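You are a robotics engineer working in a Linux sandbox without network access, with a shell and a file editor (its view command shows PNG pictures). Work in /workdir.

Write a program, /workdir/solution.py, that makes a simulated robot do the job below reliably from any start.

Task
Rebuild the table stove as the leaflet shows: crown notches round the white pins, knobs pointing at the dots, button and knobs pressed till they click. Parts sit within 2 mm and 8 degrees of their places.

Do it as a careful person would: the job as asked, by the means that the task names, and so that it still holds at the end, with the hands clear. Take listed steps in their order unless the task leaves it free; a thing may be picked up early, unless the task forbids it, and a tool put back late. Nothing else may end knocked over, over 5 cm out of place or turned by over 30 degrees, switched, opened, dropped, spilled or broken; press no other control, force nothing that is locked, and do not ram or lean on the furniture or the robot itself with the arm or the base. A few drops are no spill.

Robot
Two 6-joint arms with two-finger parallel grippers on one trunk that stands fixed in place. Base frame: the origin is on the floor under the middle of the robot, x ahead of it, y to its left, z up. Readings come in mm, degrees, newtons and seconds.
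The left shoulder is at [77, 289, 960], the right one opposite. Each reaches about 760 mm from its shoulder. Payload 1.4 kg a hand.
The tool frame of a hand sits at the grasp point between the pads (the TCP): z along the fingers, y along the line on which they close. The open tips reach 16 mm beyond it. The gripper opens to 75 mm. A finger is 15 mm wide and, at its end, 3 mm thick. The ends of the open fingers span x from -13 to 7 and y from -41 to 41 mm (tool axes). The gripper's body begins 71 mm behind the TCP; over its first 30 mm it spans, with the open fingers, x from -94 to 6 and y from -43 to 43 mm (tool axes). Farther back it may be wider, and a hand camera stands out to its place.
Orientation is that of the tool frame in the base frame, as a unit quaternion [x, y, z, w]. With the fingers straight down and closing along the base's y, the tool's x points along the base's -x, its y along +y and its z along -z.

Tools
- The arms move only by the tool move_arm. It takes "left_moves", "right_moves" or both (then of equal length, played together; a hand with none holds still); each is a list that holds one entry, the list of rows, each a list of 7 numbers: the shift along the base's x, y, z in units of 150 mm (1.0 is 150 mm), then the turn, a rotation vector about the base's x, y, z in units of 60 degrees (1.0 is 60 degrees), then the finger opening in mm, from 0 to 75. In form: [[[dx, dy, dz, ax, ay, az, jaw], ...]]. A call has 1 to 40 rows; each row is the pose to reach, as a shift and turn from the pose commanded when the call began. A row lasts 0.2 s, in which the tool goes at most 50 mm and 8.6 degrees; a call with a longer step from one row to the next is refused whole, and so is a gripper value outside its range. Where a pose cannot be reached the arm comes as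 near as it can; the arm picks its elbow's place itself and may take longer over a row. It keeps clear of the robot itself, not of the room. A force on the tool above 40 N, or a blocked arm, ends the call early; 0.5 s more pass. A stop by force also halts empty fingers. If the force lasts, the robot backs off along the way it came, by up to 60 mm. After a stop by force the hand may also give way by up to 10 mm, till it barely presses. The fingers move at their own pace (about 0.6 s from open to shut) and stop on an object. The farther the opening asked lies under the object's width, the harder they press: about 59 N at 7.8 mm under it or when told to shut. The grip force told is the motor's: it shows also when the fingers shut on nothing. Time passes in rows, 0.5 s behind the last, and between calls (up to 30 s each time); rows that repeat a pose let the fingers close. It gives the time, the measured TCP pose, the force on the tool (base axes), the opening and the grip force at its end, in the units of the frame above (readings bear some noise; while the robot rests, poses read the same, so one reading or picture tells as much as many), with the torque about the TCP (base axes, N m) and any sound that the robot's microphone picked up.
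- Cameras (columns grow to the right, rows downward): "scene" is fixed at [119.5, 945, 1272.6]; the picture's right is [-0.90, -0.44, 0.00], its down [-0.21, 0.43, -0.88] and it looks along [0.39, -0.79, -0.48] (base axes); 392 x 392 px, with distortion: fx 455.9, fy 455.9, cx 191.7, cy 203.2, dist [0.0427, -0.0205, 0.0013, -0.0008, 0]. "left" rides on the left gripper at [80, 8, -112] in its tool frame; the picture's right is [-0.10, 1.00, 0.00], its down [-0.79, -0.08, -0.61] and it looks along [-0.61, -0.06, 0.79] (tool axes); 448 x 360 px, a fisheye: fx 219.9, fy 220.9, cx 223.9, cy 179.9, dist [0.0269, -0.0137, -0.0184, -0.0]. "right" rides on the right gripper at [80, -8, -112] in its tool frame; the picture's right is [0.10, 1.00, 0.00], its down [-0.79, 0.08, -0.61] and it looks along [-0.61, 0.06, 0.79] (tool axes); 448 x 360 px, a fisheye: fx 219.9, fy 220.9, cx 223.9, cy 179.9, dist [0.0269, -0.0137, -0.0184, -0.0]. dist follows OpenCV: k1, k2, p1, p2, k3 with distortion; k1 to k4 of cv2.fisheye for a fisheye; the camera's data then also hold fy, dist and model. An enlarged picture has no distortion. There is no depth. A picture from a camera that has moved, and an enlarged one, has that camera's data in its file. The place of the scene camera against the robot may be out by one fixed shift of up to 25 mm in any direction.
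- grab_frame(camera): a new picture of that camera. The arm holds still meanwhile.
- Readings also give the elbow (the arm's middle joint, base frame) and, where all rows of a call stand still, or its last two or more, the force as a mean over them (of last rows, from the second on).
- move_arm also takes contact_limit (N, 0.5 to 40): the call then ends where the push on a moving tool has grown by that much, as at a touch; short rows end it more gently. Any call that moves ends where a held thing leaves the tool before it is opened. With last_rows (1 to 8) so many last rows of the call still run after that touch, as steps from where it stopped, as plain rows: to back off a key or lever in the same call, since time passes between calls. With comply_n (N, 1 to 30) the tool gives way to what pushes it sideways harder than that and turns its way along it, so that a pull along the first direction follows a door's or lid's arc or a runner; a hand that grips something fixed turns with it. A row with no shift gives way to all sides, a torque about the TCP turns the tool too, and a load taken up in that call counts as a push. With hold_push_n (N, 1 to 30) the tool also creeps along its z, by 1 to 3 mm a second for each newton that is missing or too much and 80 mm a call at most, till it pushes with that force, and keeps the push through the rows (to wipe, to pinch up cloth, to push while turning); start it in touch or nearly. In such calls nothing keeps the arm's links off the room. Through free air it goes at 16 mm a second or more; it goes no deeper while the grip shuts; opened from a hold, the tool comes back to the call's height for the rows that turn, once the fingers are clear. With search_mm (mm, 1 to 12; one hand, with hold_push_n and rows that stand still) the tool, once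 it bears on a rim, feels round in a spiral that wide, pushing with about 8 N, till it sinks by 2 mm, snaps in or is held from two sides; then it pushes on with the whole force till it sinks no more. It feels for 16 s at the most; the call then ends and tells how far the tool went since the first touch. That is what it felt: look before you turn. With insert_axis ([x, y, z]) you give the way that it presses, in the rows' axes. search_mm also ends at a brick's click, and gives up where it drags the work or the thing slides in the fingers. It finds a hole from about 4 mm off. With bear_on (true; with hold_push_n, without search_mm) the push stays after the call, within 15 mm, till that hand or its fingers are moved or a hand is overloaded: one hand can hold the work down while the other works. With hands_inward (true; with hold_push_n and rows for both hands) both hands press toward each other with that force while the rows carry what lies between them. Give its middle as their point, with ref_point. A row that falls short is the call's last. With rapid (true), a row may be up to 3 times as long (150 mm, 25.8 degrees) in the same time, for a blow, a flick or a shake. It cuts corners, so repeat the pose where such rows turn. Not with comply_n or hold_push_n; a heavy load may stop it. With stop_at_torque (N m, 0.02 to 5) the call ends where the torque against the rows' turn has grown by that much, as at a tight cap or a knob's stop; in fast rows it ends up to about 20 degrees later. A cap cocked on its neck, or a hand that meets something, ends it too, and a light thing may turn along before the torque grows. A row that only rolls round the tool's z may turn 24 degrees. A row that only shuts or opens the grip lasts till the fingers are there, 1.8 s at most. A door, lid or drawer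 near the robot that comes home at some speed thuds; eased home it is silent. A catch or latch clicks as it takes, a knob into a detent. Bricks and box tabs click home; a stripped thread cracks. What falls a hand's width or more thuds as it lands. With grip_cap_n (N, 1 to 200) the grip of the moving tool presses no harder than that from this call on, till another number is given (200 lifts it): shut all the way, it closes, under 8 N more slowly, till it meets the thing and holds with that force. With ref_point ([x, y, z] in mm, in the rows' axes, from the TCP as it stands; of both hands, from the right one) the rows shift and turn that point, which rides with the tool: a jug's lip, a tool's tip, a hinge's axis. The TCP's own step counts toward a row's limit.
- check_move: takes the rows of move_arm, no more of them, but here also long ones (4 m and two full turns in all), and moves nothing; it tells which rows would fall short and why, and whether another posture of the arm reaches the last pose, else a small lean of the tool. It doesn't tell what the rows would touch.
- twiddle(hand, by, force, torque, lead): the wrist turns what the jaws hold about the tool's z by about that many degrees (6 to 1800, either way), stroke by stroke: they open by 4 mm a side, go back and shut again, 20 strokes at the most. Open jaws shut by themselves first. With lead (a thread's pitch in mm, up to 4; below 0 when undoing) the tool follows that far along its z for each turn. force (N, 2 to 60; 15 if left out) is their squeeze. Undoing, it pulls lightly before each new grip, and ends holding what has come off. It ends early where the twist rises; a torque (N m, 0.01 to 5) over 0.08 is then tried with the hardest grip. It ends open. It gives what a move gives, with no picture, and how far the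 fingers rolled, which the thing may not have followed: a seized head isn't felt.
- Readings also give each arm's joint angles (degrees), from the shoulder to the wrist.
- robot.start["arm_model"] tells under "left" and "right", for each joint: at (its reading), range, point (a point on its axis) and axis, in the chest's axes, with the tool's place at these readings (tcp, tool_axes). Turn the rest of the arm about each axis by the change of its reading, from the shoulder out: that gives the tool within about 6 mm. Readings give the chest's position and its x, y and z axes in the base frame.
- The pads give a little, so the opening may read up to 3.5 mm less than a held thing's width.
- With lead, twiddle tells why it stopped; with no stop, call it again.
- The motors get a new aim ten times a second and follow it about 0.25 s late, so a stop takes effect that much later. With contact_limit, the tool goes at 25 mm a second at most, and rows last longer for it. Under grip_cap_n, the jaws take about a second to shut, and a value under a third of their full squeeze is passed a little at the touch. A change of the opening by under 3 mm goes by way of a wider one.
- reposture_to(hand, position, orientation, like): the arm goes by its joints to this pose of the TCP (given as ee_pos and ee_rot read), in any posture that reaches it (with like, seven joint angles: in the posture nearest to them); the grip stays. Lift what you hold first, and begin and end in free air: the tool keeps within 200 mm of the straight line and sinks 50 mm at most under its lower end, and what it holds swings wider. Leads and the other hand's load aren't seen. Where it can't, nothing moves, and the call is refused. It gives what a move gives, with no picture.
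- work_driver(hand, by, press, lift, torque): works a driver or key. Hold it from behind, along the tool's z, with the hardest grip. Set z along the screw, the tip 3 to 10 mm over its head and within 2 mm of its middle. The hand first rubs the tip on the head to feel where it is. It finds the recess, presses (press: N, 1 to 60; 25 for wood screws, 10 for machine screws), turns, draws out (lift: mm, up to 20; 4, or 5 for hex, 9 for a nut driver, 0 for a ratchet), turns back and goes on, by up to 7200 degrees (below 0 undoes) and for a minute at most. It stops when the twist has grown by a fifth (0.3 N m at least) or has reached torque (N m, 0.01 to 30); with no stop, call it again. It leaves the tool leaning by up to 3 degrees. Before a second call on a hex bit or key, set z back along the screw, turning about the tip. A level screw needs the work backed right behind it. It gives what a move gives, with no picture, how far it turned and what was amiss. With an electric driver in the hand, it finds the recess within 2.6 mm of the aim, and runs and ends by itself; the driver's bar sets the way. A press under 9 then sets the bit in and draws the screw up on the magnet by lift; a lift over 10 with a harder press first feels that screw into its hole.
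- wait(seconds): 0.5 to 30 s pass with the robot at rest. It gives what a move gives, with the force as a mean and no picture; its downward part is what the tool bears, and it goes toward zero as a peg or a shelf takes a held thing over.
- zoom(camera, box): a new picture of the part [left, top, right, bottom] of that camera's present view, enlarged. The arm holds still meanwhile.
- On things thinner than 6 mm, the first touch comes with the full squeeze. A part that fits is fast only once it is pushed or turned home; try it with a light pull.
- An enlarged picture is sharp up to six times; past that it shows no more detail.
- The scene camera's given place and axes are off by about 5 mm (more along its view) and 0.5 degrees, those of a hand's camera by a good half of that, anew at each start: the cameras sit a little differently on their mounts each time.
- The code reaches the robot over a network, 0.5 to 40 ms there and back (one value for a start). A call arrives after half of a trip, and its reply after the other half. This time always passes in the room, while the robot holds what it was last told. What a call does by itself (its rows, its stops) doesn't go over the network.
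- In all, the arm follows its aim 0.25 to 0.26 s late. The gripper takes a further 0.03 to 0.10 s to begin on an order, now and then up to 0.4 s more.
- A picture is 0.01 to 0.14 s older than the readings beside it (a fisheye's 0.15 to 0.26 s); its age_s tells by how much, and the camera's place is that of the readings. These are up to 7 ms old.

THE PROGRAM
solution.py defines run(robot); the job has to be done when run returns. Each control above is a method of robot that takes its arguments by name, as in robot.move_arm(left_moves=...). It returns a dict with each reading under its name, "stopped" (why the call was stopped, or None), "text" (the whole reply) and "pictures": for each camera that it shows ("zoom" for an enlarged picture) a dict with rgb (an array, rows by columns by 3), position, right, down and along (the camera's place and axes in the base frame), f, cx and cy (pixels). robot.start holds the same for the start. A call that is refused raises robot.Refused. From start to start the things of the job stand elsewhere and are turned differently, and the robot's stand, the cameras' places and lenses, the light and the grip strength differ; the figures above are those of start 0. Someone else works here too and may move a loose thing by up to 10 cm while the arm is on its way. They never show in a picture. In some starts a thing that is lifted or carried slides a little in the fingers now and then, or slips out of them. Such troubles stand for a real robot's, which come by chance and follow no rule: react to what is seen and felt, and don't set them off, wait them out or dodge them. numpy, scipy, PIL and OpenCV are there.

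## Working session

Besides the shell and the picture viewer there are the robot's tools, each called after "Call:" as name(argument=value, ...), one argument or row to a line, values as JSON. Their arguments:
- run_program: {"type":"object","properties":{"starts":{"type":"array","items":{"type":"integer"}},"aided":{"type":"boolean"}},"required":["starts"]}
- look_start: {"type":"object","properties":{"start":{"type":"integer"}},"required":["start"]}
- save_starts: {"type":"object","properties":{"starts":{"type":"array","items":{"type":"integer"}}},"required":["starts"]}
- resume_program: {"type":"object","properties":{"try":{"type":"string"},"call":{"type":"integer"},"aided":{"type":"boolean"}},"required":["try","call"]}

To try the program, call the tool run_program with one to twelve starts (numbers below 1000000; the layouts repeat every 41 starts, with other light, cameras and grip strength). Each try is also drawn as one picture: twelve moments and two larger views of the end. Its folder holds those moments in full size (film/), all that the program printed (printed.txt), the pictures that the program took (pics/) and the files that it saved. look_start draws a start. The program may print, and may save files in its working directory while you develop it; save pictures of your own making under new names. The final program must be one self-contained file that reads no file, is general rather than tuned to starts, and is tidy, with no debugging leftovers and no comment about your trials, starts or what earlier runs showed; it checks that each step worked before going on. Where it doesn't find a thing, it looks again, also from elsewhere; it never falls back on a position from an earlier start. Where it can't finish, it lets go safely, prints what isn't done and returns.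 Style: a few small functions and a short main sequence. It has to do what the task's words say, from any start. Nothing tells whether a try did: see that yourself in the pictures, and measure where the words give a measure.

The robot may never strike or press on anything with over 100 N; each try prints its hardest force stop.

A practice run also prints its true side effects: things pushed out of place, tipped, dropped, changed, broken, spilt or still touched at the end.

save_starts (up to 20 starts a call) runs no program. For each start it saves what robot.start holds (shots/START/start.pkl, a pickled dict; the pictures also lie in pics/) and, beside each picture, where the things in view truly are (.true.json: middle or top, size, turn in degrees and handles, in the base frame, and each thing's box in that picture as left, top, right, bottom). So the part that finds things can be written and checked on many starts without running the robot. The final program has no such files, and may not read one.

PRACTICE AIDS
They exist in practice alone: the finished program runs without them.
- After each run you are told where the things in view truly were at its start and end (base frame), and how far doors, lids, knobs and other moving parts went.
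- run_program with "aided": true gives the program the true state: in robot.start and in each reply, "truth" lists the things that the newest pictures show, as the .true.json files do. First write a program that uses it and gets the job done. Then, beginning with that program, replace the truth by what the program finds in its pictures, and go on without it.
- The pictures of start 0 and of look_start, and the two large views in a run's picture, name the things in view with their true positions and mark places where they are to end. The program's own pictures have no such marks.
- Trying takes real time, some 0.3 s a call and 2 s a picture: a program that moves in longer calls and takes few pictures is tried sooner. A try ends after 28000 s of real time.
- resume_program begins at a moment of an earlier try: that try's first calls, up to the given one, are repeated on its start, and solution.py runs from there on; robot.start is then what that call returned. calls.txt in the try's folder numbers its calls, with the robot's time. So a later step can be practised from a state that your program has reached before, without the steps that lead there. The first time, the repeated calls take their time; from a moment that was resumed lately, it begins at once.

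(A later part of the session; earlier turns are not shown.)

```bash
cd /workdir; ls; ls src dev; wc -l src/*; cat dev/build.sh
```

```text
__pycache__
dev
pics
runs
shots
solution.py
src
start0
v
dev:
build.sh
cal1.py
cal2.py
cal3.py
dbg0.py
dbg1.py
dim1.py
dim2.py
dimfit.py
e1.py
e2.py
e3.py
e4.py
e5.py
e6.py
e7.py
e8.py
e9.py
ed.py
explib.py
explib2.py
fit.py
fr1.py
geo.py
joint.pkl
joint.py
joint2.pkl
kin.py
lay.py
mont.py
o1.txt
o2.txt
obs1.pkl
old_views.py
oldv.pkl
parts.py
parts2.py
parts3.py
parts4.py
parts5.py
poses.pkl
res.py
resume.py
sol.py
src_017
src_018
st.py
t1.py
t10.py
t11.py
t12.py
t13.py
t14.py
t15.py
t16.py
t17.py
t18.py
t19.py
t2.py
t20.py
t21.py
t22.py
t23.py
t24.py
t25.py
t26.py
t27.py
t28.py
t3.py
t30.py
t31.py
t32.py
t33.py
t34.py
t35.py
t4.py
t5.py
t6.py
t7.py
t8.py
t9.py
truths.pkl
ut.py

src:
s1_geo.py
s2_kin.py
s3_shape.py
s4_things.py
s5_view.py
s6_arm.py
s7_cal.py
s8_bench.py
s9a_plan.py
s9b_act.py
   95 src/s1_geo.py
   50 src/s2_kin.py
  105 src/s3_shape.py
  160 src/s4_things.py
  165 src/s5_view.py
  157 src/s6_arm.py
  147 src/s7_cal.py
  305 src/s8_bench.py
  154 src/s9a_plan.py
  306 src/s9b_act.py
 1644 total
#!/bin/bash
# usage: build.sh [extra files appended]; makes dev/sol.py (library) and solution.py
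cd /workdir; cat src/s*.py > dev/sol.py; cat src/s*.py "$@" > solution.py
```

```bash
cd /workdir; cat src/s1_geo.py src/s2_kin.py src/s3_shape.py src/s4_things.py
```

```text
"""Rebuilds the table stove in the leaflet's order: crowns, flame rings, caps, pan supports, button and knobs.

Each arm is first calibrated on pictures of the stove. Every part is then found by fitting its shape to the hand
camera's pictures, measured again in the fingers, set on its seat and checked there. Units: mm, degrees, newtons.
Poses are 4 x 4 matrices; most functions also take arrays of them.
"""
from contextlib import suppress
from dataclasses import dataclass
from functools import cached_property
from itertools import product

import cv2
import numpy as np
from numpy.linalg import inv, norm
from scipy.optimize import least_squares
from scipy.spatial.transform import Rotation


# ---------------------------------------------------------------- geometry

def sin(degrees):
    return np.sin(np.radians(degrees))


def cos(degrees):
    return np.cos(np.radians(degrees))


def angle(y, x):
    return np.degrees(np.arctan2(y, x))


def unit(v):
    return v / (norm(v, axis=-1, keepdims=True) + 1e-12)


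def shift(x, y, z):
    pose = np.zeros(np.broadcast(x, y, z).shape + (4, 4)) + np.eye(4)
    pose[..., 0, 3], pose[..., 1, 3], pose[..., 2, 3] = x, y, z
    return pose


def turn(axis, degrees):
    i, j = {"x": (1, 2), "y": (2, 0), "z": (0, 1)}[axis]
    pose = np.zeros(np.shape(degrees) + (4, 4)) + np.eye(4)
    pose[..., i, i] = pose[..., j, j] = cos(degrees)
    pose[..., j, i], pose[..., i, j] = sin(degrees), -sin(degrees)
    return pose


def pose_of(rotation, position):
    pose = shift(*np.moveaxis(np.asarray(position, float), -1, 0))
    pose[..., :3, :3] = rotation.as_matrix()
    return pose


def from_twist(twist):
    """The pose for six numbers: a rotation vector, then a shift."""
    return pose_of(Rotation.from_rotvec(twist[..., :3], degrees=True), twist[..., 3:])


def to_twist(pose):
    return np.concatenate([Rotation.from_matrix(pose[..., :3, :3]).as_rotvec(degrees=True), pose[..., :3, 3]], -1)


def apply(pose, points):
    points = np.asarray(points, float)
    origin = pose[..., :3, 3] if points.ndim == 1 else pose[..., None, :3, 3]
    return points @ np.swapaxes(pose[..., :3, :3], -1, -2) + origin


def apart(a, b):
    """Distance and angle between two poses."""
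    twist = to_twist(inv(a) @ b)
    return norm(twist[3:]), norm(twist[:3])


def lean(pose):
    """Angle between a pose's z axis and the vertical."""
    return np.degrees(np.arccos(np.clip(pose[..., 2, 2], -1, 1)))


def heading(pose):
    return angle(pose[..., 1, 0] - pose[..., 0, 1], pose[..., 0, 0] + pose[..., 1, 1])


def slant(pose):
    """By how much a pose's z axis is off the vertical or the horizontal."""
    return abs((lean(pose) + 45) % 90 - 45)


def raised(pose, height):
    return shift(0, 0, height) @ pose


# ---------------------------------------------------------------- the arm's kinematics

UPPER_ARM, FOREARM, ELBOW_OFFSET = 264.0, np.hypot(245, 60), angle(60, 245)
JOINT_LOW = np.array([-140, -80, 29, -85, -84, -115])
JOINT_HIGH = np.array([140, 112, 168, 85, 84, 115])
FINGERS_DOWN = turn("y", 180)


def forward(foot, joints):
    """Tool pose for the six joint angles of the arm that stands at foot."""
    swing, shoulder, elbow, wrist, yaw, roll = np.moveaxis(joints, -1, 0)
    forearm, pitch = shoulder + elbow - ELBOW_OFFSET, shoulder + elbow + wrist - 90
    out = 20 + UPPER_ARM * sin(shoulder) + FOREARM * sin(forearm) + 74.2 * cos(pitch)
    up = UPPER_ARM * cos(shoulder) + FOREARM * cos(forearm) - 74.2 * sin(pitch)
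    hand = turn("y", pitch) @ turn("z", yaw) @ turn("x", roll) @ turn("y", 90) @ shift(44, 0, 166.2)
    return shift(*foot) @ turn("z", swing) @ shift(out, 0, up) @ hand


def inverse(foot, tool):
    """Joint angles for a tool pose. Beyond its reach the elbow comes out straight, which is outside its limits."""
    x, y, z = np.moveaxis(apply(tool, [-44, 0, -166.2]) - foot, -1, 0)
    swing = angle(y, x)
    hand = turn("z", -swing) @ tool
    pitch, yaw = angle(-hand[..., 2, 2], hand[..., 0, 2]), np.degrees(np.arcsin(np.clip(hand[..., 1, 2], -1, 1)))
    rest = turn("z", -yaw) @ turn("y", -pitch) @ hand
    out, up = np.hypot(x, y) - 20 - 74.2 * cos(pitch), z + 74.2 * sin(pitch)
    cosine = (out ** 2 + up ** 2 - UPPER_ARM ** 2 - FOREARM ** 2) / (2 * UPPER_ARM * FOREARM)
    bend = np.degrees(np.arccos(np.clip(cosine, -1, 1)))
    shoulder = angle(out, up) - angle(FOREARM * sin(bend), UPPER_ARM + FOREARM * cos(bend))
    elbow = bend + ELBOW_OFFSET
    roll = angle(rest[..., 2, 1], rest[..., 1, 1])
    return np.stack([swing, shoulder, elbow, pitch + 90 - shoulder - elbow, yaw, roll], -1)


def nudge(joints, way):
    """The change of the joints that shifts the tool by a short way, to first order."""
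    return (inverse(-0.001 * way, forward(np.zeros(3), joints)) - joints) / 0.001


def sag(flaws, joints):
    """Errors of the joint readings: six offsets, and a give under the arm's weight."""
    _, shoulder, elbow, wrist, yaw, _ = np.moveaxis(joints, -1, 0)
    pitch = shoulder + elbow + wrist - 90
    at_wrist = cos(pitch) * (0.9 + 0.45 * cos(yaw))
    at_elbow = at_wrist + 4.7 * sin(shoulder + elbow - ELBOW_OFFSET)
    at_shoulder = at_elbow + 7.7 * sin(shoulder)
    torques = np.stack([0 * yaw, at_shoulder, at_elbow, at_wrist, -0.45 * sin(pitch) * sin(yaw), 0 * yaw], -1)
    return flaws[:6] + torques * np.r_[0, flaws[6:10], 0]


# ---------------------------------------------------------------- shapes

def circle(x, y, z, radius):
    around = np.arange(0, 360, 22.5)
    return np.c_[x + radius * cos(around), y + radius * sin(around), z + 0 * around]


class Shape:
    """The edges that a camera sees of a thing.

    bodies: (x, y, profile) of turned solids. A profile is a loop of corners (radius, height), from the bottom outward;
    a corner with a third entry is too soft or dark to show unless it forms the outline.
    marks: lines of points drawn on the thing.  wires: (radius, line of points) of round rods.
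    notch: half the width of a cut in the rim on the x axis.
    plate: (points, outward headings, profile) of a straight-sided plate.
    """

    def __init__(self, bodies=(), marks=(), wires=(), notch=0.0, plate=((), (), ())):
        rims, walls, slabs = [np.empty((0, 13))] + [self.rim(*plate, k) for k in range(1, len(plate[2]) - 1)], [], []
        self.hulls = [np.array(line) + [0, 0, r] for r, line in wires]
        for x, y, corners in bodies:
            profile = np.array([corner[:2] for corner in corners], float)
            for k, ((r, z), (dr, dz)) in enumerate(zip(profile, np.roll(profile, -1, 0) - profile)):
                if r > 0:
                    rim = self.rim((x, y), np.linspace(0, 360, int(np.clip(4 * r, 12, 72)), endpoint=False), corners, k)
                    rims.append(rim[(abs(rim[:, 1]) >= notch) | (rim[:, 0] < 0.8 * profile[:, 0].max())])
                self.hulls.append(np.vstack([circle(x, y, z, r), circle(x, y, z + dz, r + dr)]))
                if r > 0 and dz > 3:
                    walls += [(x, y, r + t * dr, z + t * dz, dr / dz, side)
                              for t in np.linspace(0.2, 0.8, int(dz / 2)) for side in (1, -1)]
            slabs += [(x, y, *slab) for slab in self.slices(profile)]
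        self.marks = np.vstack([np.empty((0, 6))] + [self.sample(line, 1.0) for line in marks])
        self.wires = np.vstack([np.empty((0, 7))] + [np.insert(self.sample(line, 3.0), 6, r, 1) for r, line in wires])
        self.rims = np.vstack(rims)
        self.walls, self.slabs = np.reshape(walls, (-1, 6)).T, np.reshape(slabs, (-1, 6)).T
        self.points = np.vstack([self.rims[:, :3], self.wires[:, :3]])
        self.radius, self.height = norm(self.points[:, :2], axis=1).max(), self.points[:, 2].max()
        self.middle = np.array([0, 0, self.height / 2])

    @staticmethod
    def rim(origins, outward, corners, k):
        """A profile's corner along a rim: rows of point, direction, the normals of its two faces, and whether it shows."""
        before, (r, z), after = (np.array(corners[n % len(corners)][:2]) for n in (k - 1, k, k + 1))
        x, y, ones = cos(outward), sin(outward), np.ones(len(outward))
        faces = [np.c_[up * x, up * y, -out * ones] for out, up in ((r, z) - before, after - (r, z))]
        return np.c_[origins + r * np.c_[x, y], z * ones, -y, x, 0 * ones, faces[0], faces[1], ones * (len(corners[k]) == 2)]

    @staticmethod
    def sample(line, gap):
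        """Points along a line, each with the line's direction."""
        line = np.array(line, float)
        return np.array([np.r_[a + (b - a) * (k + 0.5) / n, unit(b - a)] for a, b in zip(line, line[1:])
                         for n in [max(1, round(norm(b - a) / gap))] for k in range(n)])

    @staticmethod
    def slices(profile):
        """Flat rings (inner and outer radius, bottom, top) that fill a turned solid."""
        (r0, z0), (r1, z1) = profile.T, np.roll(profile, -1, 0).T
        levels = np.unique(z0)
        for low, high in zip(levels, levels[1:]):
            k = (z0 < (low + high) / 2) != (z1 < (low + high) / 2)
            radii = np.array([np.sort(r0[k] + (z - z0[k]) / (z1[k] - z0[k]) * (r1[k] - r0[k])) for z in (low, high)])
            yield radii[:, 0].max() + 0.05 if radii[:, 0].any() else -1, radii[:, -1].min() - 0.05, low + 0.02, high - 0.02

    def hidden(self, points, eye):
        x, y, inner, outer, low, high = self.slabs
        ray = eye - points + 1e-6
        x, y, dx, dy = points[:, :1] - x, points[:, 1:2] - y, ray[:, :1], ray[:, 1:2]
        a, b = (low - points[:, 2:]) / ray[:, 2:], (high - points[:, 2:]) / ray[:, 2:]
        enter, leave = np.maximum(np.minimum(a, b), 0), np.minimum(np.maximum(a, b), 1)
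        nearest = np.clip(-(x * dx + y * dy) / (dx * dx + dy * dy), enter, leave)
        r0, r1, r = ((x + t * dx) ** 2 + (y + t * dy) ** 2 for t in (enter, leave, nearest))
        return ((leave > enter) & (r < outer * abs(outer)) & (np.maximum(r0, r1) > inner * abs(inner))).any(1)

    def edges(self, eye):
        """The edges and outlines seen from eye: rows of point, direction, and which side is the lighter one, if known."""
        x, y, r, z, slope, side = self.walls
        grazing = (r + slope * (eye[2] - z)) / np.hypot(eye[0] - x, eye[1] - y)
        a = angle(eye[1] - y, eye[0] - x) + side * np.degrees(np.arccos(np.clip(grazing, -1, 1)))
        walls = np.c_[x + r * cos(a), y + r * sin(a), z, slope * cos(a), slope * sin(a), 1 + 0 * a][abs(grazing) < 0.95]
        across = unit(np.cross(self.wires[:, 3:6], eye - self.wires[:, :3])) * self.wires[:, 6:]
        wires = [np.insert(self.wires[:, :6] + side * np.c_[across, 0 * across], 6, -side, 1) for side in (1, -1)]
        before, after = (((eye - self.rims[:, :3]) * self.rims[:, k:k + 3]).sum(1) > 0 for k in (6, 9))
        rims = self.rims[np.where(self.rims[:, 12], before | after, before != after), :6]
        edges = np.vstack([np.insert(np.vstack([rims, walls, self.marks]), 6, 0, 1), *wires])
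        return edges[~self.hidden(edges[:, :3], eye)]


class Assembly:
    """The edges of several things, each a shape and a pose, as far as they lie within span of a middle."""
    radius = 25.0

    def __init__(self, members, middle, span):
        self.members, self.middle, self.span = members, middle, span

    def edges(self, eye):
        edges = [shape.edges(apply(inv(pose), eye)) for shape, pose in self.members]
        edges = np.vstack([np.c_[apply(pose, own[:, :3]), own[:, 3:6] @ pose[:3, :3].T, own[:, 6]]
                           for own, (_, pose) in zip(edges, self.members)])
        edges = edges[norm(edges[:, :2] - self.middle[:2], axis=1) < self.span]
        for shape, pose in self.members:
            edges = edges[~shape.hidden(apply(inv(pose), edges[:, :3]), apply(inv(pose), eye))]
        return edges


# ---------------------------------------------------------------- the things of the job

TABLE, BOARD, STOVE_TOP = 740.0, 748.0, 802.0
BURNER_Y, SOCKET, STEM_X = 88.0, 45.0, -115.0
SOCKETS = np.array([(x * SOCKET, side * BURNER_Y + y * SOCKET, 3.5) for side in (1, -1) for x in (1, -1) for y in (1, -1)])
SOFT = None


def peg(radius, height, chamfer):
    return [(0, 0), (radius, 0), (radius, height - chamfer, SOFT), (radius - chamfer, height, SOFT), (0, height)]


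def stove_shape(large_side):
    """The bare stove. Its frame lies on the top between the burners, with x toward the white pins."""
    bodies = [(x, y, [(0, 0), (7.3, 0), (7.3, 5.1, SOFT), (0, 5.1)]) for x, y, _ in SOCKETS]
    for side, radius, bore, pin in ((large_side, 21, 11.25, 25.1), (-large_side, 15.95, 8.3, 20.1)):
        y = side * BURNER_Y
        base = [(0, 0), (radius, 0), (radius, 13.1), (radius - 0.5, 13.6), (bore + 1.2, 13.6), (bore, 12.4),
                (bore, 1, SOFT), (0, 1)]
        bodies += [(0, y, [(0, -1), (46.95, 0), (0, 0)]), (0, y, base), (pin, y, peg(1.8, 25, 1)),
                   (STEM_X, y, peg(2.9, 10.6, 1.2)), (-90.45, y, [(0, -1), (2.8, 0.1), (0, 0.1)])]
    border = np.array([(x, y, way) for x, way in ((-147.95, 180), (92.25, 0)) for y in range(-168, 169, 4)]
                      + [(x, y, way) for y, way in ((-180, -90), (180, 90)) for x in range(-136, 82, 4)])
    edge = [(-9, -8.2), (-0.8, -8.2, SOFT), (0, -7.4, SOFT), (0, -4, SOFT), (-1.2, -1.2, SOFT), (-4, 0, SOFT), (-9, 0)]
    return Shape(bodies + [(STEM_X, 0, peg(2.9, 10.6, 1.2))], plate=(border[:, :2], border[:, 2], edge))


def crown_shape(rim, spigot, hub, hole):
    profile = [(hole, 0), (spigot - 1.2, 0), (spigot, 1.2, SOFT), (spigot, 12, SOFT), (rim - 1, 12), (rim, 13), (rim, 20),
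               (rim - 1, 21), (hub, 21, SOFT), (hub, 24.5), (hub - 1, 25.5), (hole, 25.5)]
    notch = [(rim - 1.2, 3, 21.05), (rim - 8, 3, 21.05), (rim - 8, -3, 21.05), (rim - 1.2, -3, 21.05)]
    return Shape([(0, 0, profile)], [notch], notch=3.3)


def ring_shape(rim, hole):
    return Shape([(0, 0, [(hole + 0.8, 0, SOFT), (rim - 0.5, 0, SOFT), (rim, 0.45), (rim, 10.55), (rim - 0.5, 11.05), (hole + 0.8, 11.05),
                          (hole, 10.25), (hole, 0.8)])])


def cap_shape(rim, spigot):
    dome = [(0.7 * rim, 11, SOFT), (0.35 * rim, 11.8, SOFT), (0, 12)]
    return Shape([(0, 0, [(0, 0), (spigot - 1, 0), (spigot, 1), (spigot, 5.5, SOFT), (rim, 5.5), (rim, 10)] + dome)])


def support_shape():
    legs = [(2.75, [(x, y, 0), (x, y, 49.2), (0.47 * x, 0.47 * y, 50)]) for x in (SOCKET, -SOCKET) for y in (SOCKET, -SOCKET)]
    return Shape(wires=legs + [(2.8, [(63.65 * cos(a), 63.65 * sin(a), 19.9) for a in range(0, 361, 15)])])


def knob_shape():
    pointer = [(1, 1.2, 21.5), (13, 1.2, 21.5), (13, -1.2, 21.5), (1, -1.2, 21.5), (1, 1.2, 21.5)]
    profile = [(0, 10), (3.3, 10, SOFT), (3.3, 1.1, SOFT), (4.4, 0), (16.95, 0), (16.95, 4), (14.95, 6.1), (14, 18, SOFT),
               (12.45, 21), (0, 21)]
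    return Shape([(0, 0, profile)], [pointer])


def button_shape():
    groove = [(9.02 * cos(a), 9.02 * sin(a), 12.2) for a in range(0, 361, 15)]
    profile = [(0, 10), (3.3, 10, SOFT), (3.3, 0), (8.57, 0, SOFT), (8.97, 0.4, SOFT), (8.97, 14.9, SOFT), (7, 17.05), (0, 17.05)]
    return Shape([(0, 0, profile)], [groove])


@dataclass(eq=False)
class Kind:
    name: str
    shape: Shape
    colour: str
    width: float    # between the fingers
    waist: float    # height at which it is gripped
    turns: int      # in how many headings it fits its seat; 0 for any
    rests: tuple    # the leans at which it can lie
    count: int = 1

    @property
    def spin_leeway(self):
        """How far a fit may turn the part about its axis. A notch or pointer is too small to be found that way."""
        return 6 if self.turns > 1 else 0.03


CROWNS = [Kind("large crown", crown_shape(28.95, 11, 14.95, 7.95), "grey", 58, 15, 1, (0, 180)),
          Kind("small crown", crown_shape(23.95, 8, 9.95, 4.95), "grey", 48, 15, 1, (0, 180))]
RINGS = [Kind("large flame ring", ring_shape(21.45, 15.45), "brass", 42, 7.2, 0, (0, 90)),
         Kind("small flame ring", ring_shape(16.47, 10.46), "brass", 32, 7.2, 0, (0, 90))]
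CAPS = [Kind("large cap", cap_shape(26.05, 14.9), "black", 52, 7.2, 0, (0, 180)),
        Kind("small cap", cap_shape(21, 9.9), "black", 42, 7.2, 0, (0, 180))]
SUPPORT = Kind("pan support", support_shape(), "black", 5.6, 46, 4, (0,), 2)
KNOB = Kind("knob", knob_shape(), "black", 28, 12, 1, (0, 90, 180), 2)
BUTTON = Kind("button", button_shape(), "red", 18, 10, 0, (0, 90, 180))
KINDS = CROWNS + RINGS + CAPS + [SUPPORT, KNOB, BUTTON]


def finger_hulls(gap):
    """Corner points, in the tool frame, of convex pieces that enclose the fingers and the gripper's body."""
    levels = [(16.5, -1.5, 3.2), (-14, -16, 9), (-45, -42, 22), (-66, -75, 28)]
    rings = {side: [[(x, side * (gap / 2 + y), z) for x in (7.5, back) for y in (0, thick)] for z, back, thick in levels]
             for side in (1, -1)}
    body = [(x, y, z) for x in (8, -94) for y in (-65, 65) for z in (-64, -110)]
    return [np.array(a + b) for ring in rings.values() for a, b in zip(ring, ring[1:])] + [np.array(body)]


def hand_points(gap):
    """Points on the hand's outside, in the tool frame. The first fourteen lie on the fingertips."""
    finger = [(7, 1.5, 16), (3, 1.5, 16), (-1, 1.5, 16), (-4, 2, 9), (7, 2, 9), (7, 3, 2), (-7, 3, 2), (7, 7, -15), (-16, 7, -15), (7, 14, -35), (-31, 14, -35),
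              (7, 26, -60), (-35, 26, -60), (-72, 26, -60)]
    fingers = [(x, side * (gap / 2 + y), z) for x, y, z in finger for side in (1, -1)]
    body = [(x, y, -71) for x in (6, -44, -94) for y in (-50, 0, 50)]
    wrist = [(-44 + x, y, z) for z in (-120, -180, -240) for x, y in ((40, 0), (0, 42), (0, -42), (-60, 0))]
    camera = [(x, y, z) for x, z in ((89, -104), (70, -119), (104, -124)) for y in (-20, 20)] + [(35, 0, -122)]
    return np.array(fingers + body + wrist + camera, float)


def block(x0, x1, y0, y1, top):
    return np.array([(x0, y0, top), (x1, y0, top), (x1, y1, top), (x0, y1, top)], float)


ROBOT_BASE = [block(0, 150, -420, 420, 900), block(0, 120, 245, 355, 1020), block(0, 120, -355, -245, 1020)]


def surroundings(x, y, doubt=0, parts=()):
    """What stands round a stove whose box is at x, y: the robot's base, the leaflet that leans back, and the walls.

    parts: (x, y, radius) of loose things. The leaflet's place is known only roughly, but it ends short of them.
    """
    beside = [(at - y, radius + 18) for ahead, at, radius in parts if ahead + radius + 18 > x + 145]
    right = max([-258 - doubt] + [at + room for at, room in beside if at < -200])
    left = min([198 + doubt] + [at - room for at, room in beside if at > 150])
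    leaflet = [block(x + 145 + 0.55 * z, x + 420, y + right, y + left, TABLE + z + 14) for z in range(0, 266, 14)]
    return ROBOT_BASE + leaflet + [block(0, 960, -800, y - 730 + doubt / 2, 2000), block(x + 420, 960, -800, 800, 2000)]


class Terrain:
    """A height map, in cells of 2 mm, of all that the hand has to keep off.

    Each obstacle is a set of points, whose hull and top count. They stand on the ground, a height or a map of heights.
    """
    SIZE = (480, 800)

    def __init__(self, obstacles, ground=TABLE):
        heights = np.zeros(self.SIZE, np.float32)
        for points in sorted(obstacles, key=lambda points: points[:, 2].max()):
            cv2.fillConvexPoly(heights, cv2.convexHull(self.cells(points)[:, ::-1].copy()), float(points[:, 2].max()))
        self.heights = np.maximum(heights, ground).astype(np.float32)
        self.widened = {margin: cv2.dilate(self.heights, disc(margin + 1)) for margin in (2, 6, 16)}

    @classmethod
    def cells(cls, points):
        return np.clip(np.round((points[..., :2] + [0, 800]) / 2), 0, np.array(cls.SIZE) - 1).astype(np.int32)

    @classmethod
    def places(cls, height):
        return np.stack(np.broadcast_arrays(*(2.0 * np.indices(cls.SIZE) - [[[0]], [[800]]]), height), -1)

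    def depth(self, points, margin):
        """How deep points lie in the obstacles, these being widened by a margin of 2, 6 or 16 mm."""
        i, j = np.moveaxis(self.cells(points), -1, 0)
        return self.widened[margin][i, j] - points[..., 2]


def disc(diameter):
    return cv2.getStructuringElement(cv2.MORPH_ELLIPSE, (int(diameter) | 1,) * 2)
```

```bash
cd /workdir; cat src/s5_view.py src/s6_arm.py src/s7_cal.py
```

```text
# ---------------------------------------------------------------- fitting shapes to pictures


class View:
    """An enlarged picture, the place of the camera that took it, and the colour in which that camera shows white."""

    def __init__(self, picture, pose, white):
        self.rgb, self.pose, self.eye = np.asarray(picture["rgb"]), pose, pose[:3, 3]
        self.focal, self.centre = picture["f"], np.array([picture["cx"], picture["cy"]])
        self.tones = cv2.GaussianBlur(self.rgb.astype(np.float32), (0, 0), 0.7)
        self.colours = self.tones / np.float32(white)
        self.clear = np.pad(np.ones(np.array(self.rgb.shape[:2]) - 6, np.uint8), 3)

    def project(self, points):
        local = apply(inv(self.pose), points)
        return self.centre + self.focal * local[..., :2] / np.maximum(local[..., 2:], 1.0)

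    def onto(self, pixels, height):
        """Where the rays through these pixels meet a level plane."""
        flat = (np.asarray(pixels, float) - self.centre) / self.focal
        rays = np.concatenate([flat, np.ones_like(flat[..., :1])], -1) @ self.pose[:3, :3].T
        return self.eye + rays * (height - self.eye[2]) / np.minimum(rays[..., 2:], -1e-3)

    def scale(self, point):
        """Pixels per mm at a point."""
        return self.focal / max(apply(inv(self.pose), point)[2], 1.0)

    def silhouette(self, hulls):
        """The pixels in which these convex pieces appear."""
        mask = np.zeros_like(self.clear)
        for hull in hulls:
            cv2.fillConvexPoly(mask, cv2.convexHull(np.clip(self.project(hull), -9000, 9000).astype(np.int32)), 1)
        return mask

    def cover(self, hulls):
        """Leaves what lies behind these convex pieces out of later fits."""
        self.clear &= 1 - cv2.dilate(self.silhouette(hulls), disc(5))

    def shows(self, pixels):
        u, v = np.clip(np.round(pixels), 0, np.array(self.clear.shape[::-1]) - 1).astype(int).T
        return self.clear[v, u].T > 0

    @cached_property
    def ridges(self):
        """For eight directions, how much each pixel looks like a sharp edge across that direction."""
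        sharp = self.tones - cv2.GaussianBlur(self.tones, (0, 0), 3)
        dx, dy = (cv2.Sobel(sharp, -1, *order) / (8 * np.sqrt(self.tones + 8)) for order in ((1, 0), (0, 1)))
        xx, xy, yy = (cv2.GaussianBlur((a * b).sum(2), (0, 0), 1) for a, b in ((dx, dx), (dx, dy), (dy, dy)))
        strength, way = np.hypot(xx - yy, 2 * xy) ** 0.5, np.arctan2(2 * xy, xx - yy)
        layers = [np.minimum(strength / 0.1, 1) * np.exp(2.5 * (np.cos(way - k * np.pi / 4) - 1)) for k in range(8)]
        return [np.where(self.clear, layer, 0.1).astype(np.float32) for layer in layers]

    def trace(self, pose, edges):
        """Pixels of a thing's edge points, and the unit normals of the edges there."""
        pixels = self.project(apply(pose, edges[:, :3]))
        along = unit(self.project(apply(pose, edges[:, :3] + 0.1 * edges[:, 3:6])) - pixels)
        return pixels, along[:, ::-1] * [1, -1]

    def steps(self, pixels, normals, offsets, lighter=0):
        """How sharply the colour changes across each edge, at these offsets from it, and toward its lighter side."""
        pitch = offsets[1] - offsets[0]
        across = pixels[:, None] + np.r_[offsets[0] - pitch, offsets, offsets[-1] + pitch][:, None] * normals[:, None]
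        along = (normals[:, ::-1] * [1, -1])[:, None]
        tones = sum(cv2.remap(self.tones, (across + k * along).astype(np.float32), None, cv2.INTER_LINEAR,
                              borderMode=cv2.BORDER_REPLICATE) for k in (-1.5, 0, 1.5)) / 3
        changes = (tones[:, 2:] - tones[:, :-2]) / np.sqrt(tones.mean(1, keepdims=True) + 8)
        return norm(changes, axis=2) / (4 * pitch) * (lighter * changes.sum(2) >= 0)

    def nearest_edges(self, pixels, normals, reach, lighter):
        """Offset to the likeliest edge within reach pixels of each point, and how much that edge counts."""
        pitch = max(0.5, reach / 10)
        offsets = np.arange(-np.ceil(reach / pitch) - 1, np.ceil(reach / pitch) + 2) * pitch
        steps = self.steps(pixels, normals, offsets, lighter)
        before, peak, after = steps[:, :-2], steps[:, 1:-1], steps[:, 2:]
        merit = ((peak >= before) & (peak > after)) * np.minimum(peak, 0.6) * np.exp(-1.4 * (offsets[1:-1] / reach) ** 2)
        best = np.arange(len(pixels)), merit.argmax(1)
        fine = 0.5 * (before - after)[best] / np.minimum((before - 2 * peak + after)[best], -1e-6)
        weight = np.clip((peak[best] - 0.07) / 0.3, 0, 1) * (merit[best] > 0) * self.shows(pixels)
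        return offsets[1:-1][best[1]] + pitch * np.clip(fine, -0.5, 0.5), weight


def tint(colours, name):
    """How well each pixel has the named colour, from 0 to 1."""
    r, g, b = np.moveaxis(colours + 4, -1, 0)
    margins = {"red": [r / g / 2.2], "brass": [0.36 * g / b, r / g / 0.9, 2 * g / r],
               "black": [62 / np.maximum(r, g), (r + 5) / g / 0.85, (b + 7) / r / 0.72],
               "grey": [g / 36, r / g / 0.86, b / r / 0.68]}[name]
    return np.clip(4 * np.min(margins, 0) - 3.5, 0, 1)


@dataclass
class Fit:
    pose: np.ndarray
    score: float            # share of the visible edges that the picture bears out
    seen: float             # share of the edges that is in view
    count: int              # number of edge points in view
    certainty: np.ndarray   # inverse covariance of a twist in the thing's own frame


def refine(view, shape, pose, reaches, leeway, expected=None):
    """Draws a shape's edges onto the picture's, in rounds of shrinking reach (pixels).

    leeway: how far (six numbers, as a twist) the pose may well lie from the expected one.
    """
    expected = pose if expected is None else expected
    prior = np.diag(1 / np.square(leeway, dtype=float))
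    for k, reach in enumerate(reaches):
        if k % 3 == 0:
            edges = shape.edges(apply(inv(pose), view.eye))
            points = edges[:, :3]
        pixels, normals = view.trace(pose, edges)
        offsets, weights = view.nearest_edges(pixels, normals, reach, edges[:, 6:])
        slopes = np.stack([((view.project(apply(pose, points + 0.01 * axis)) - pixels) * normals).sum(1) / 0.01
                           for axis in np.eye(3)], 1)
        slopes = np.c_[np.radians(np.cross(points, slopes)), slopes]
        pull, twist, spread = prior @ to_twist(inv(expected) @ pose), np.zeros(6), 0.3 * reach
        for _ in range(5):
            trust = weights / (spread ** 2 + (offsets - slopes @ twist) ** 2) / 4
            certainty = slopes.T @ (trust[:, None] * slopes) + prior
            twist = np.linalg.solve(certainty, slopes.T @ (trust * offsets) - pull)
        pose = pose @ from_twist(twist)
    shown = view.shows(pixels)
    score = (weights * np.exp(-0.5 * ((offsets - slopes @ twist) / 0.6) ** 2)).sum() / max(shown.sum(), 30)
    return Fit(pose, score, shown.mean(), shown.sum(), certainty)


def search(view, shape, poses, play):
    """Slides each pose level, by up to play mm, to where its edges meet the picture's best. Best pose first."""
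    middles = apply(poses, shape.middle)
    grain = max(1.0, view.scale(middles[0]) * shape.radius / 13)
    steps = [cv2.resize(cv2.dilate(layer, np.ones((int(grain) | 1,) * 2)), None, fx=1 / grain, fy=1 / grain,
                        interpolation=cv2.INTER_AREA) for layer in view.ridges]
    reach = int(play * view.scale(middles[0]) / grain) + 1
    steps = np.pad([cv2.GaussianBlur(layer, (0, 0), 0.6) for layer in steps], [(0, 0)] + [(2 * reach + 1,) * 2] * 2,
                   constant_values=0.1)
    windows = np.lib.stride_tricks.sliding_window_view(steps, (2 * reach + 1,) * 2, (1, 2))
    found = []
    for pose, middle in zip(poses, middles):
        edges = shape.edges(apply(inv(pose), view.eye))
        pixels, normals = view.trace(pose, edges[::len(edges) // 120 + 1])
        u, v = np.clip(np.round((pixels + 0.5) / grain + 0.5) + reach, 0, np.array(windows.shape[2:0:-1]) - 1).astype(int).T
        merits = windows[np.round(angle(*normals.T[::-1]) / 22.5).astype(int) % 8, v, u].mean(0)
        pixel = view.project(middle) + grain * (np.array(np.unravel_index(merits.argmax(), merits.shape))[::-1] - reach)
        found.append((merits.max(), shift(*view.onto(pixel, middle[2]) - middle) @ pose))
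    return [pose for _, pose in sorted(found, key=lambda entry: -entry[0])]


def close_in(view, shape, pose, leeway, expected=None):
    """Refines a pose that is right to within about a tenth of the thing's radius."""
    first = max(3.0, view.scale(pose[:3, 3]) * shape.radius / 9)
    return refine(view, shape, pose, np.r_[np.geomspace(first, 2, 7), 2, 2], leeway, expected)


def spun(view, shape, pose):
    """The pose, turned about its axis to where the picture shows the shape's marks; and how clearly it does."""
    poses = pose @ turn("z", np.arange(0, 360, 2.0))
    marks = np.concatenate([apply(poses, shape.marks[:, :3]), shape.marks[:, 3:] @ np.swapaxes(poses[:, :3, :3], 1, 2)], 2)
    pixels, normals = view.trace(np.eye(4), marks.reshape(-1, 6))
    grain = max(0.5, 0.25 * view.scale(pose[:3, 3]))
    shown = view.shows(pixels) & ~shape.hidden(apply(inv(pose), marks[..., :3].reshape(-1, 3)), apply(inv(pose), view.eye))
    steps = np.minimum(view.steps(pixels, normals, grain * np.arange(-2, 3)).max(1), 0.9) * shown
    merits = steps.reshape(len(poses), -1).mean(1)
    return poses[merits.argmax()], merits.max() - np.roll(merits, -merits.argmax())[12:-12].max()


# ---------------------------------------------------------------- an arm with its camera

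class Mishap(Exception):
    """A step went wrong in a way that a new look and a new plan may mend."""


class Dropped(Mishap):
    def __str__(self):
        return "the part slipped out of the fingers"


class Arm:
    """Moves by true poses: what the motors read is corrected by the flaws that calibration has found.

    flaws: ten numbers for the joints' sag, a twist of the camera on its mount, and a shift of the tool.
    """

    def __init__(self, robot, side):
        self.robot, self.side = robot, side
        self.foot = np.array([60.0, 300.0 if side == "left" else -300.0, 960.0])
        self.flaws, self.jaw, self.sounds, self.white = np.zeros(19), 75.0, "", np.ones(3)
        self.note(robot.start)
        self.aim = self.reading
        self.fisheye = robot.start["pictures"][side]
        self.mount = inv(self.reading) @ self.camera_reading(self.fisheye)

    @staticmethod
    def camera_reading(picture):
        axes = np.transpose([picture["right"], picture["down"], picture["along"]])
        return pose_of(Rotation.from_matrix(axes), picture["position"])

    def note(self, reply):
        self.reading = pose_of(Rotation.from_quat(reply[self.side + "_ee_rot"]), reply[self.side + "_ee_pos"])
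        self.gap, self.force = reply[self.side + "_finger_gap"], np.array(reply[self.side + "_contact_force"])

    @property
    def joints(self):
        return inverse(self.foot, self.reading)

    @property
    def tool(self):
        return self.tool_at(self.joints)

    @property
    def lens(self):
        """The camera's pose in the tool frame."""
        return self.mount @ from_twist(self.flaws[10:16])

    def tool_at(self, joints):
        return forward(self.foot, joints + sag(self.flaws, joints) + nudge(joints, self.flaws[16:]))

    def joints_near(self, tool):
        joints = inverse(self.foot + self.flaws[16:], tool)
        return joints - sag(self.flaws, joints - sag(self.flaws, joints))

    def joints_for(self, tool):
        """The joint readings at which the tool truly has this pose."""
        joints = wanted = self.joints_near(tool)
        for _ in range(5):
            joints = joints + wanted - self.joints_near(self.tool_at(np.maximum(joints, JOINT_LOW - 4)))
        return joints

    def leeway(self, tool):
        """Degrees that are left to the nearest limit of a joint, as it reads or as it truly stands."""
        read, true = self.joints_near(tool), inverse(self.foot, tool)
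        steady = 0.33 * (read[..., 2] - ELBOW_OFFSET) - abs(true - read - sag(self.flaws, read))[..., 2]
        both = np.array([read, true])
        return np.minimum(np.minimum(both - JOINT_LOW, JOINT_HIGH - both).min((0, -1)), 2 * steady)

    def rows(self, readings):
        turns = Rotation.from_matrix(readings[:, :3, :3] @ self.aim[:3, :3].T).as_rotvec(degrees=True)
        rows = np.c_[(readings[:, :3, 3] - self.aim[:3, 3]) / 150, turns / 60, np.full(len(turns), self.jaw)]
        return {self.side + "_moves": [rows.tolist()]}

    def play(self, readings, **options):
        """Commands these poses, one a row."""
        try:
            reply = self.robot.move_arm(**self.rows(readings), **options)
        except self.robot.Refused as refusal:
            raise Mishap(f"a move was refused: {refusal}") from None
        self.note(reply)
        self.sounds += reply["text"].partition("heard:")[2].partition("\n")[0]
        self.aim = self.reading if reply["stopped"] or "out of reach" in reply["text"] else readings[-1]
        if "left the tool" in reply["text"]:
            raise Dropped
        return reply

    def slide(self, target, step=12.0, **options):
        """Moves on a straight line by as much as the tool is off the target, and comes to rest."""
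        end = forward(self.foot, self.joints_for(target))
        way = end[:3, 3] - self.reading[:3, 3]
        spin = Rotation.from_matrix(end[:3, :3] @ self.reading[:3, :3].T).as_rotvec(degrees=True)
        count = int(max(norm(way) / step, norm(spin) / 5)) + 1
        parts = np.minimum(np.arange(1, count + 3)[:, None] / count, 1)
        turned = Rotation.from_rotvec(parts * spin, degrees=True) * Rotation.from_matrix(self.aim[:3, :3])
        return self.play(pose_of(turned, self.aim[:3, 3] + parts * way), **options)

    def settle(self, target, step=12.0, within=0.8):
        """Slides to the target and takes out what friction leaves. False if something stopped the hand."""
        for _ in range(3):
            if self.slide(target, step)["stopped"]:
                return False
            if apart(self.tool, target)[0] < within:
                break
        return True

    def route(self, target, terrain, points):
        """Poses to command, by the joints, on a way that the shoulder lifts just enough to clear the terrain."""
        start, end = inverse(self.foot, self.aim), self.joints_for(target)
        options = []
        for lift in range(0, 33, 4):
            corners = np.array([start, start, end, end]) - np.outer([0, lift, lift, 0], np.eye(6)[1])
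            way = np.vstack([np.linspace(a, b, 30) for a, b in zip(corners, corners[1:])])
            depth = terrain.depth(apply(self.tool_at(way[30:60]), points), 16).max()
            options.append((max(depth + 15, 0) + lift / 100, way))
        way = min(options, key=lambda option: option[0])[1]
        poses = forward(self.foot, way)
        steps = to_twist(inv(poses[:-1]) @ poses[1:])
        rows = np.cumsum(np.r_[0, np.maximum(norm(steps[:, 3:], axis=1) / 40, norm(steps[:, :3], axis=1) / 7) + 1e-9])
        count = int(rows[-1]) + 1
        times = np.r_[np.arange(1, count), count - 0.3, count, count, count] * rows[-1] / count
        return forward(self.foot, np.stack([np.interp(times, rows, joint) for joint in way.T], 1))

    def travel(self, target, terrain, load=()):
        """Goes to a pose in free air; load: points, in the tool frame, of what the hand holds."""
        points = np.vstack([hand_points(self.gap), np.reshape(load, (-1, 3))])
        for _ in range(3):
            poses = self.route(target, terrain, points)
            for chunk in np.array_split(poses, len(poses) // 24 + 1):
                if self.play(chunk)["stopped"]:
                    break
            distance, turned = apart(self.tool, target)
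            if distance < 7 and turned < 2.5:
                return True
            self.aim = self.reading
        return False

    def set_jaw(self, opening, rows=1, **options):
        self.jaw = float(np.clip(opening, 0, 75))
        return self.play(np.array([self.aim] * rows), **options)

    def look(self, points):
        """An enlarged picture that takes in these points."""
        x, y, z = apply(inv(self.tool @ self.lens), points).T
        spread = self.fisheye["f"] * np.arctan2(np.hypot(x, y), z) / np.hypot(x, y)
        pixels = np.c_[self.fisheye["cx"] + x * spread, self.fisheye["cy"] + y * spread]
        size = np.array(np.shape(self.fisheye["rgb"])[1::-1])
        low, high = np.clip(pixels.min(0), 0, size), np.clip(pixels.max(0), 0, size)
        half = np.clip((high - low).max() / 2, 38, 160)
        middle = np.clip((low + high) / 2, half, size - half)
        picture = self.robot.zoom(camera=self.side, box=np.r_[middle - half, middle + half].tolist())["pictures"]["zoom"]
        self.reading = self.camera_reading(picture) @ inv(self.mount)
        view = View(picture, self.tool @ self.lens, self.white)
        view.cover([apply(self.tool, hull) for hull in finger_hulls(self.gap)])
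        return view


# ---------------------------------------------------------------- finding the stove and calibrating the arms

STOVE_SHAPES = {side: stove_shape(side) for side in (1, -1)}
STOVE_FIELD, STOVE_BOX, STOVE_MIDDLE = block(-135, 70, -160, 160, 0), block(-148, 92, -180, 180, 0), (-17, 0, 0)
GAS_INLET = block(92, 114, -152, -115, -20)
RANDOM = np.random.default_rng(0)


def lookouts(arm, terrain, count):
    """Postures with the hand high above the table and clear of all, and the tool's pose in each."""
    joints = RANDOM.uniform([-75, -25, 40, 35, -40, -100], [75, 70, 140, 120, 40, 100], (count, 6))
    joints[:, 3] += 90 - joints[:, 1] - joints[:, 2]
    joints = joints[abs(joints[:, 3]) < 82]
    tools = arm.tool_at(joints)
    points = apply(tools, hand_points(75)[::3])
    free = ((points[..., 2] > 905) & (terrain.depth(points, 16) < -35) & (points[..., 1] * np.sign(arm.foot[1]) > -260)
            & (abs(points[..., 1]) < 680) & (points[..., 0] + 0.7 * np.maximum(points[..., 2] - 960, 0) > 215)).all(1)
    joints, tools = joints[free], tools[free]
    free = arm.leeway(tools) > (5 if arm.flaws.any() else 25)
    return joints[free], tools[free]


def view_costs(arm, tools, target, distance):
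    """How poorly the camera shows a target: it should be at this distance, seen steeply and clear of the fingers."""
    cameras = tools @ arm.lens
    away = cameras[:, :3, 3] - target
    x, y, z = -np.einsum("nij,ni->jn", cameras[:, :3, :3], away)
    steep = angle(np.hypot(away[:, 0], away[:, 1]), away[:, 2])
    return (angle(x, z) / 14) ** 2 + ((angle(y, z) + 22) / 5) ** 2 + (norm(away, axis=1) / distance - 1) ** 2 * 30 + (steep / 25) ** 2


def dark_spots(view):
    """Pixels of the dark spots that are about as large as the stove's sockets."""
    grey = view.rgb.astype(np.float32).mean(2)
    around = cv2.morphologyEx(cv2.blur(grey, (3, 3)), cv2.MORPH_CLOSE, np.ones((41, 41)))
    _, _, stats, centres = cv2.connectedComponentsWithStats((grey < 0.42 * around).astype(np.uint8))
    areas = stats[:, 4] / np.square([view.scale(point) for point in view.onto(centres, STOVE_TOP)])
    return centres[(areas > 60) & (areas < 420) & (stats[:, 4] > 0.4 * stats[:, 2] * stats[:, 3]) & view.shows(centres)]


def socket_matches(view):
    """The likeliest ways to pair sockets with dark spots, as (sockets, pixels), the camera's tilt being in doubt."""
    spots, model, true_pose, found = dark_spots(view), SOCKETS[:, :2] @ [1, 1j], view.pose, {}
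    for tilt in [(a, b, 0, 0, 0, 0) for a in (0, -8, 8) for b in (0, -8, 8)] if len(spots) > 4 else []:
        view.pose = true_pose @ from_twist(np.array(tilt, float))
        places = view.onto(spots, STOVE_TOP + 4)[:, :2] @ [1, 1j]
        for i, j in ((0, 4), (2, 6), (0, 3), (4, 7), (1, 5)):
            factors = (model[j] - model[i]) / (places - places[:, None] + 1e-9)
            for first, second in np.argwhere(abs(np.log(abs(factors))) < 0.25):
                misses = abs(model[i] + (places - places[first]) * factors[first, second] - model[:, None])
                pairs = tuple(np.where(misses.min(1) < 10, misses.argmin(1), -1))
                key = min(pairs, pairs[::-1])
                found[key] = max(found.get(key, 0), np.maximum(1 - misses.min(1) / 20, 0).sum())
    view.pose = true_pose
    best = [np.array(pairs) for pairs in sorted(found, key=found.get, reverse=True)[:3]]
    return [(SOCKETS[pairs >= 0], spots[pairs[pairs >= 0]]) for pairs in best if (pairs >= 0).sum() > 4]


def find_stove(view, large_sides=(1, -1)):
    """The stove's fit in a picture and the side of its large burner, or None."""
    lens = np.array([[view.focal, 0, view.centre[0]], [0, view.focal, view.centre[1]], [0, 0, 1]])
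    found = []
    for sockets, pixels in socket_matches(view):
        _, spin, place = cv2.solvePnP(sockets, pixels, lens, None, flags=cv2.SOLVEPNP_SQPNP)
        pose = view.pose @ pose_of(Rotation.from_rotvec(spin.ravel()), place.ravel())
        if lean(pose) < 20:
            found += [(refine(view, STOVE_SHAPES[side], pose @ turn("z", half), (4, 3, 2, 2), (5,) * 3 + (20,) * 3), side)
                      for half in (0, 180) for side in large_sides]
    best = max(found, key=lambda candidate: candidate[0].score, default=None)
    return best if best and best[0].score > 0.3 and best[0].seen > 0.5 else None


def calibrate(sightings, stove):
    """Sets the arms' flaws so that all sightings agree, and returns the stove's pose.

    sightings: for each arm a list of (joint readings, the stove's pose in the camera's frame, weights).
    """
    spread = np.r_[1.5, [3.0] * 5, 0.4, 0.4, 1.5, 1.5, [0.35] * 3, [2.5] * 3, 30, 8, 8]
    ahead = np.array([0, 10, 90, 80, 0, 0.0])

    def stove_pose(x):
        return shift(x[0], x[1], STOVE_TOP + x[2]) @ turn("z", x[3])

    def misfit(x):
        errors = [x[2:3]]
        for (arm, seen), flaws in zip(sightings.items(), x[4:].reshape(-1, 19)):
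            arm.flaws = flaws
            errors += [flaws / spread, (arm.tool_at(ahead) - forward(arm.foot, ahead))[:3, 3] / 6]
            if seen:
                joints, poses, weights = map(np.array, zip(*seen))
                twists = to_twist(inv(arm.tool_at(joints) @ arm.lens @ poses) @ stove_pose(x))
                errors.append(np.einsum("nij,nj->ni", weights, twists).ravel())
        return np.concatenate(errors)

    start = np.r_[stove[:2, 3], 0, heading(stove), np.concatenate([arm.flaws for arm in sightings])]
    solution = least_squares(misfit, start, loss="soft_l1", f_scale=2.0, ftol=1e-4, x_scale="jac").x
    misfit(solution)
    return stove_pose(solution)


def sighting(arm, view, fit):
    doubt = inv(fit.certainty) + np.diag(np.square([0.15] * 3 + [0.5] * 3))
    return arm.joints, inv(view.pose) @ fit.pose, np.linalg.cholesky(inv(doubt)).T


def white_of(view, stove):
    """The colour of the stove's white top in a picture."""
    tones = view.tones[(view.silhouette([apply(stove, STOVE_FIELD)]) & view.clear) > 0]
    return np.median(tones / (tones.mean(1, keepdims=True) + 1e-6), 0)


def study_stove(arms):
    """Looks at the stove from many postures of each arm. Returns its pose and its large burner's side."""
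    sightings, stove, sides = {arm: [] for arm in arms}, None, (1, -1)
    terrain = Terrain(surroundings(380, 200, 150), 860)
    park(arms[1], terrain)
    for arm in arms:
        visited = []
        for attempt in range(14):
            guess = shift(480 + 80 * sin(140 * attempt), 170 - 80 * sin(230 * attempt), STOVE_TOP)
            field = apply(guess, block(-230, 230, -270, 270, 0)) if stove is None else apply(stove, STOVE_FIELD)
            joints, tools = lookouts(arm, terrain, 30000)
            costs = view_costs(arm, tools, field.mean(0), 340 if stove is None else 260)
            for posture in visited:
                costs += 14 * np.exp(-np.square((joints - posture) / [30, 30, 45, 45, 40, 80]).sum(1))
            visited.append(joints[costs.argmin()])
            arm.travel(tools[costs.argmin()], terrain)
            margin = 1.1 if len(sightings[arm]) > 1 else 1.35
            view = arm.look(field.mean(0) + margin * (field - field.mean(0)))
            found = find_stove(view, sides)
            if found:
                sightings[arm].append(sighting(arm, view, found[0]))
                arm.white = arm.white + (white_of(view, found[0].pose) - arm.white) / len(sightings[arm])
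                stove, sides = calibrate(sightings, found[0].pose if stove is None else stove), found[1:]
            if len(sightings[arm]) == 7:
                break
        else:
            raise Mishap("the stove was not found")
        terrain = Terrain(surroundings(*apply(stove, STOVE_MIDDLE)[:2]), 860)
        park(arm, terrain)
    return stove, sides[0]


def park(arm, terrain):
    arm.travel(arm.tool_at(np.array([30 if arm.side == "left" else -10, -35, 115, 60, 0, 0.0])), terrain)
```

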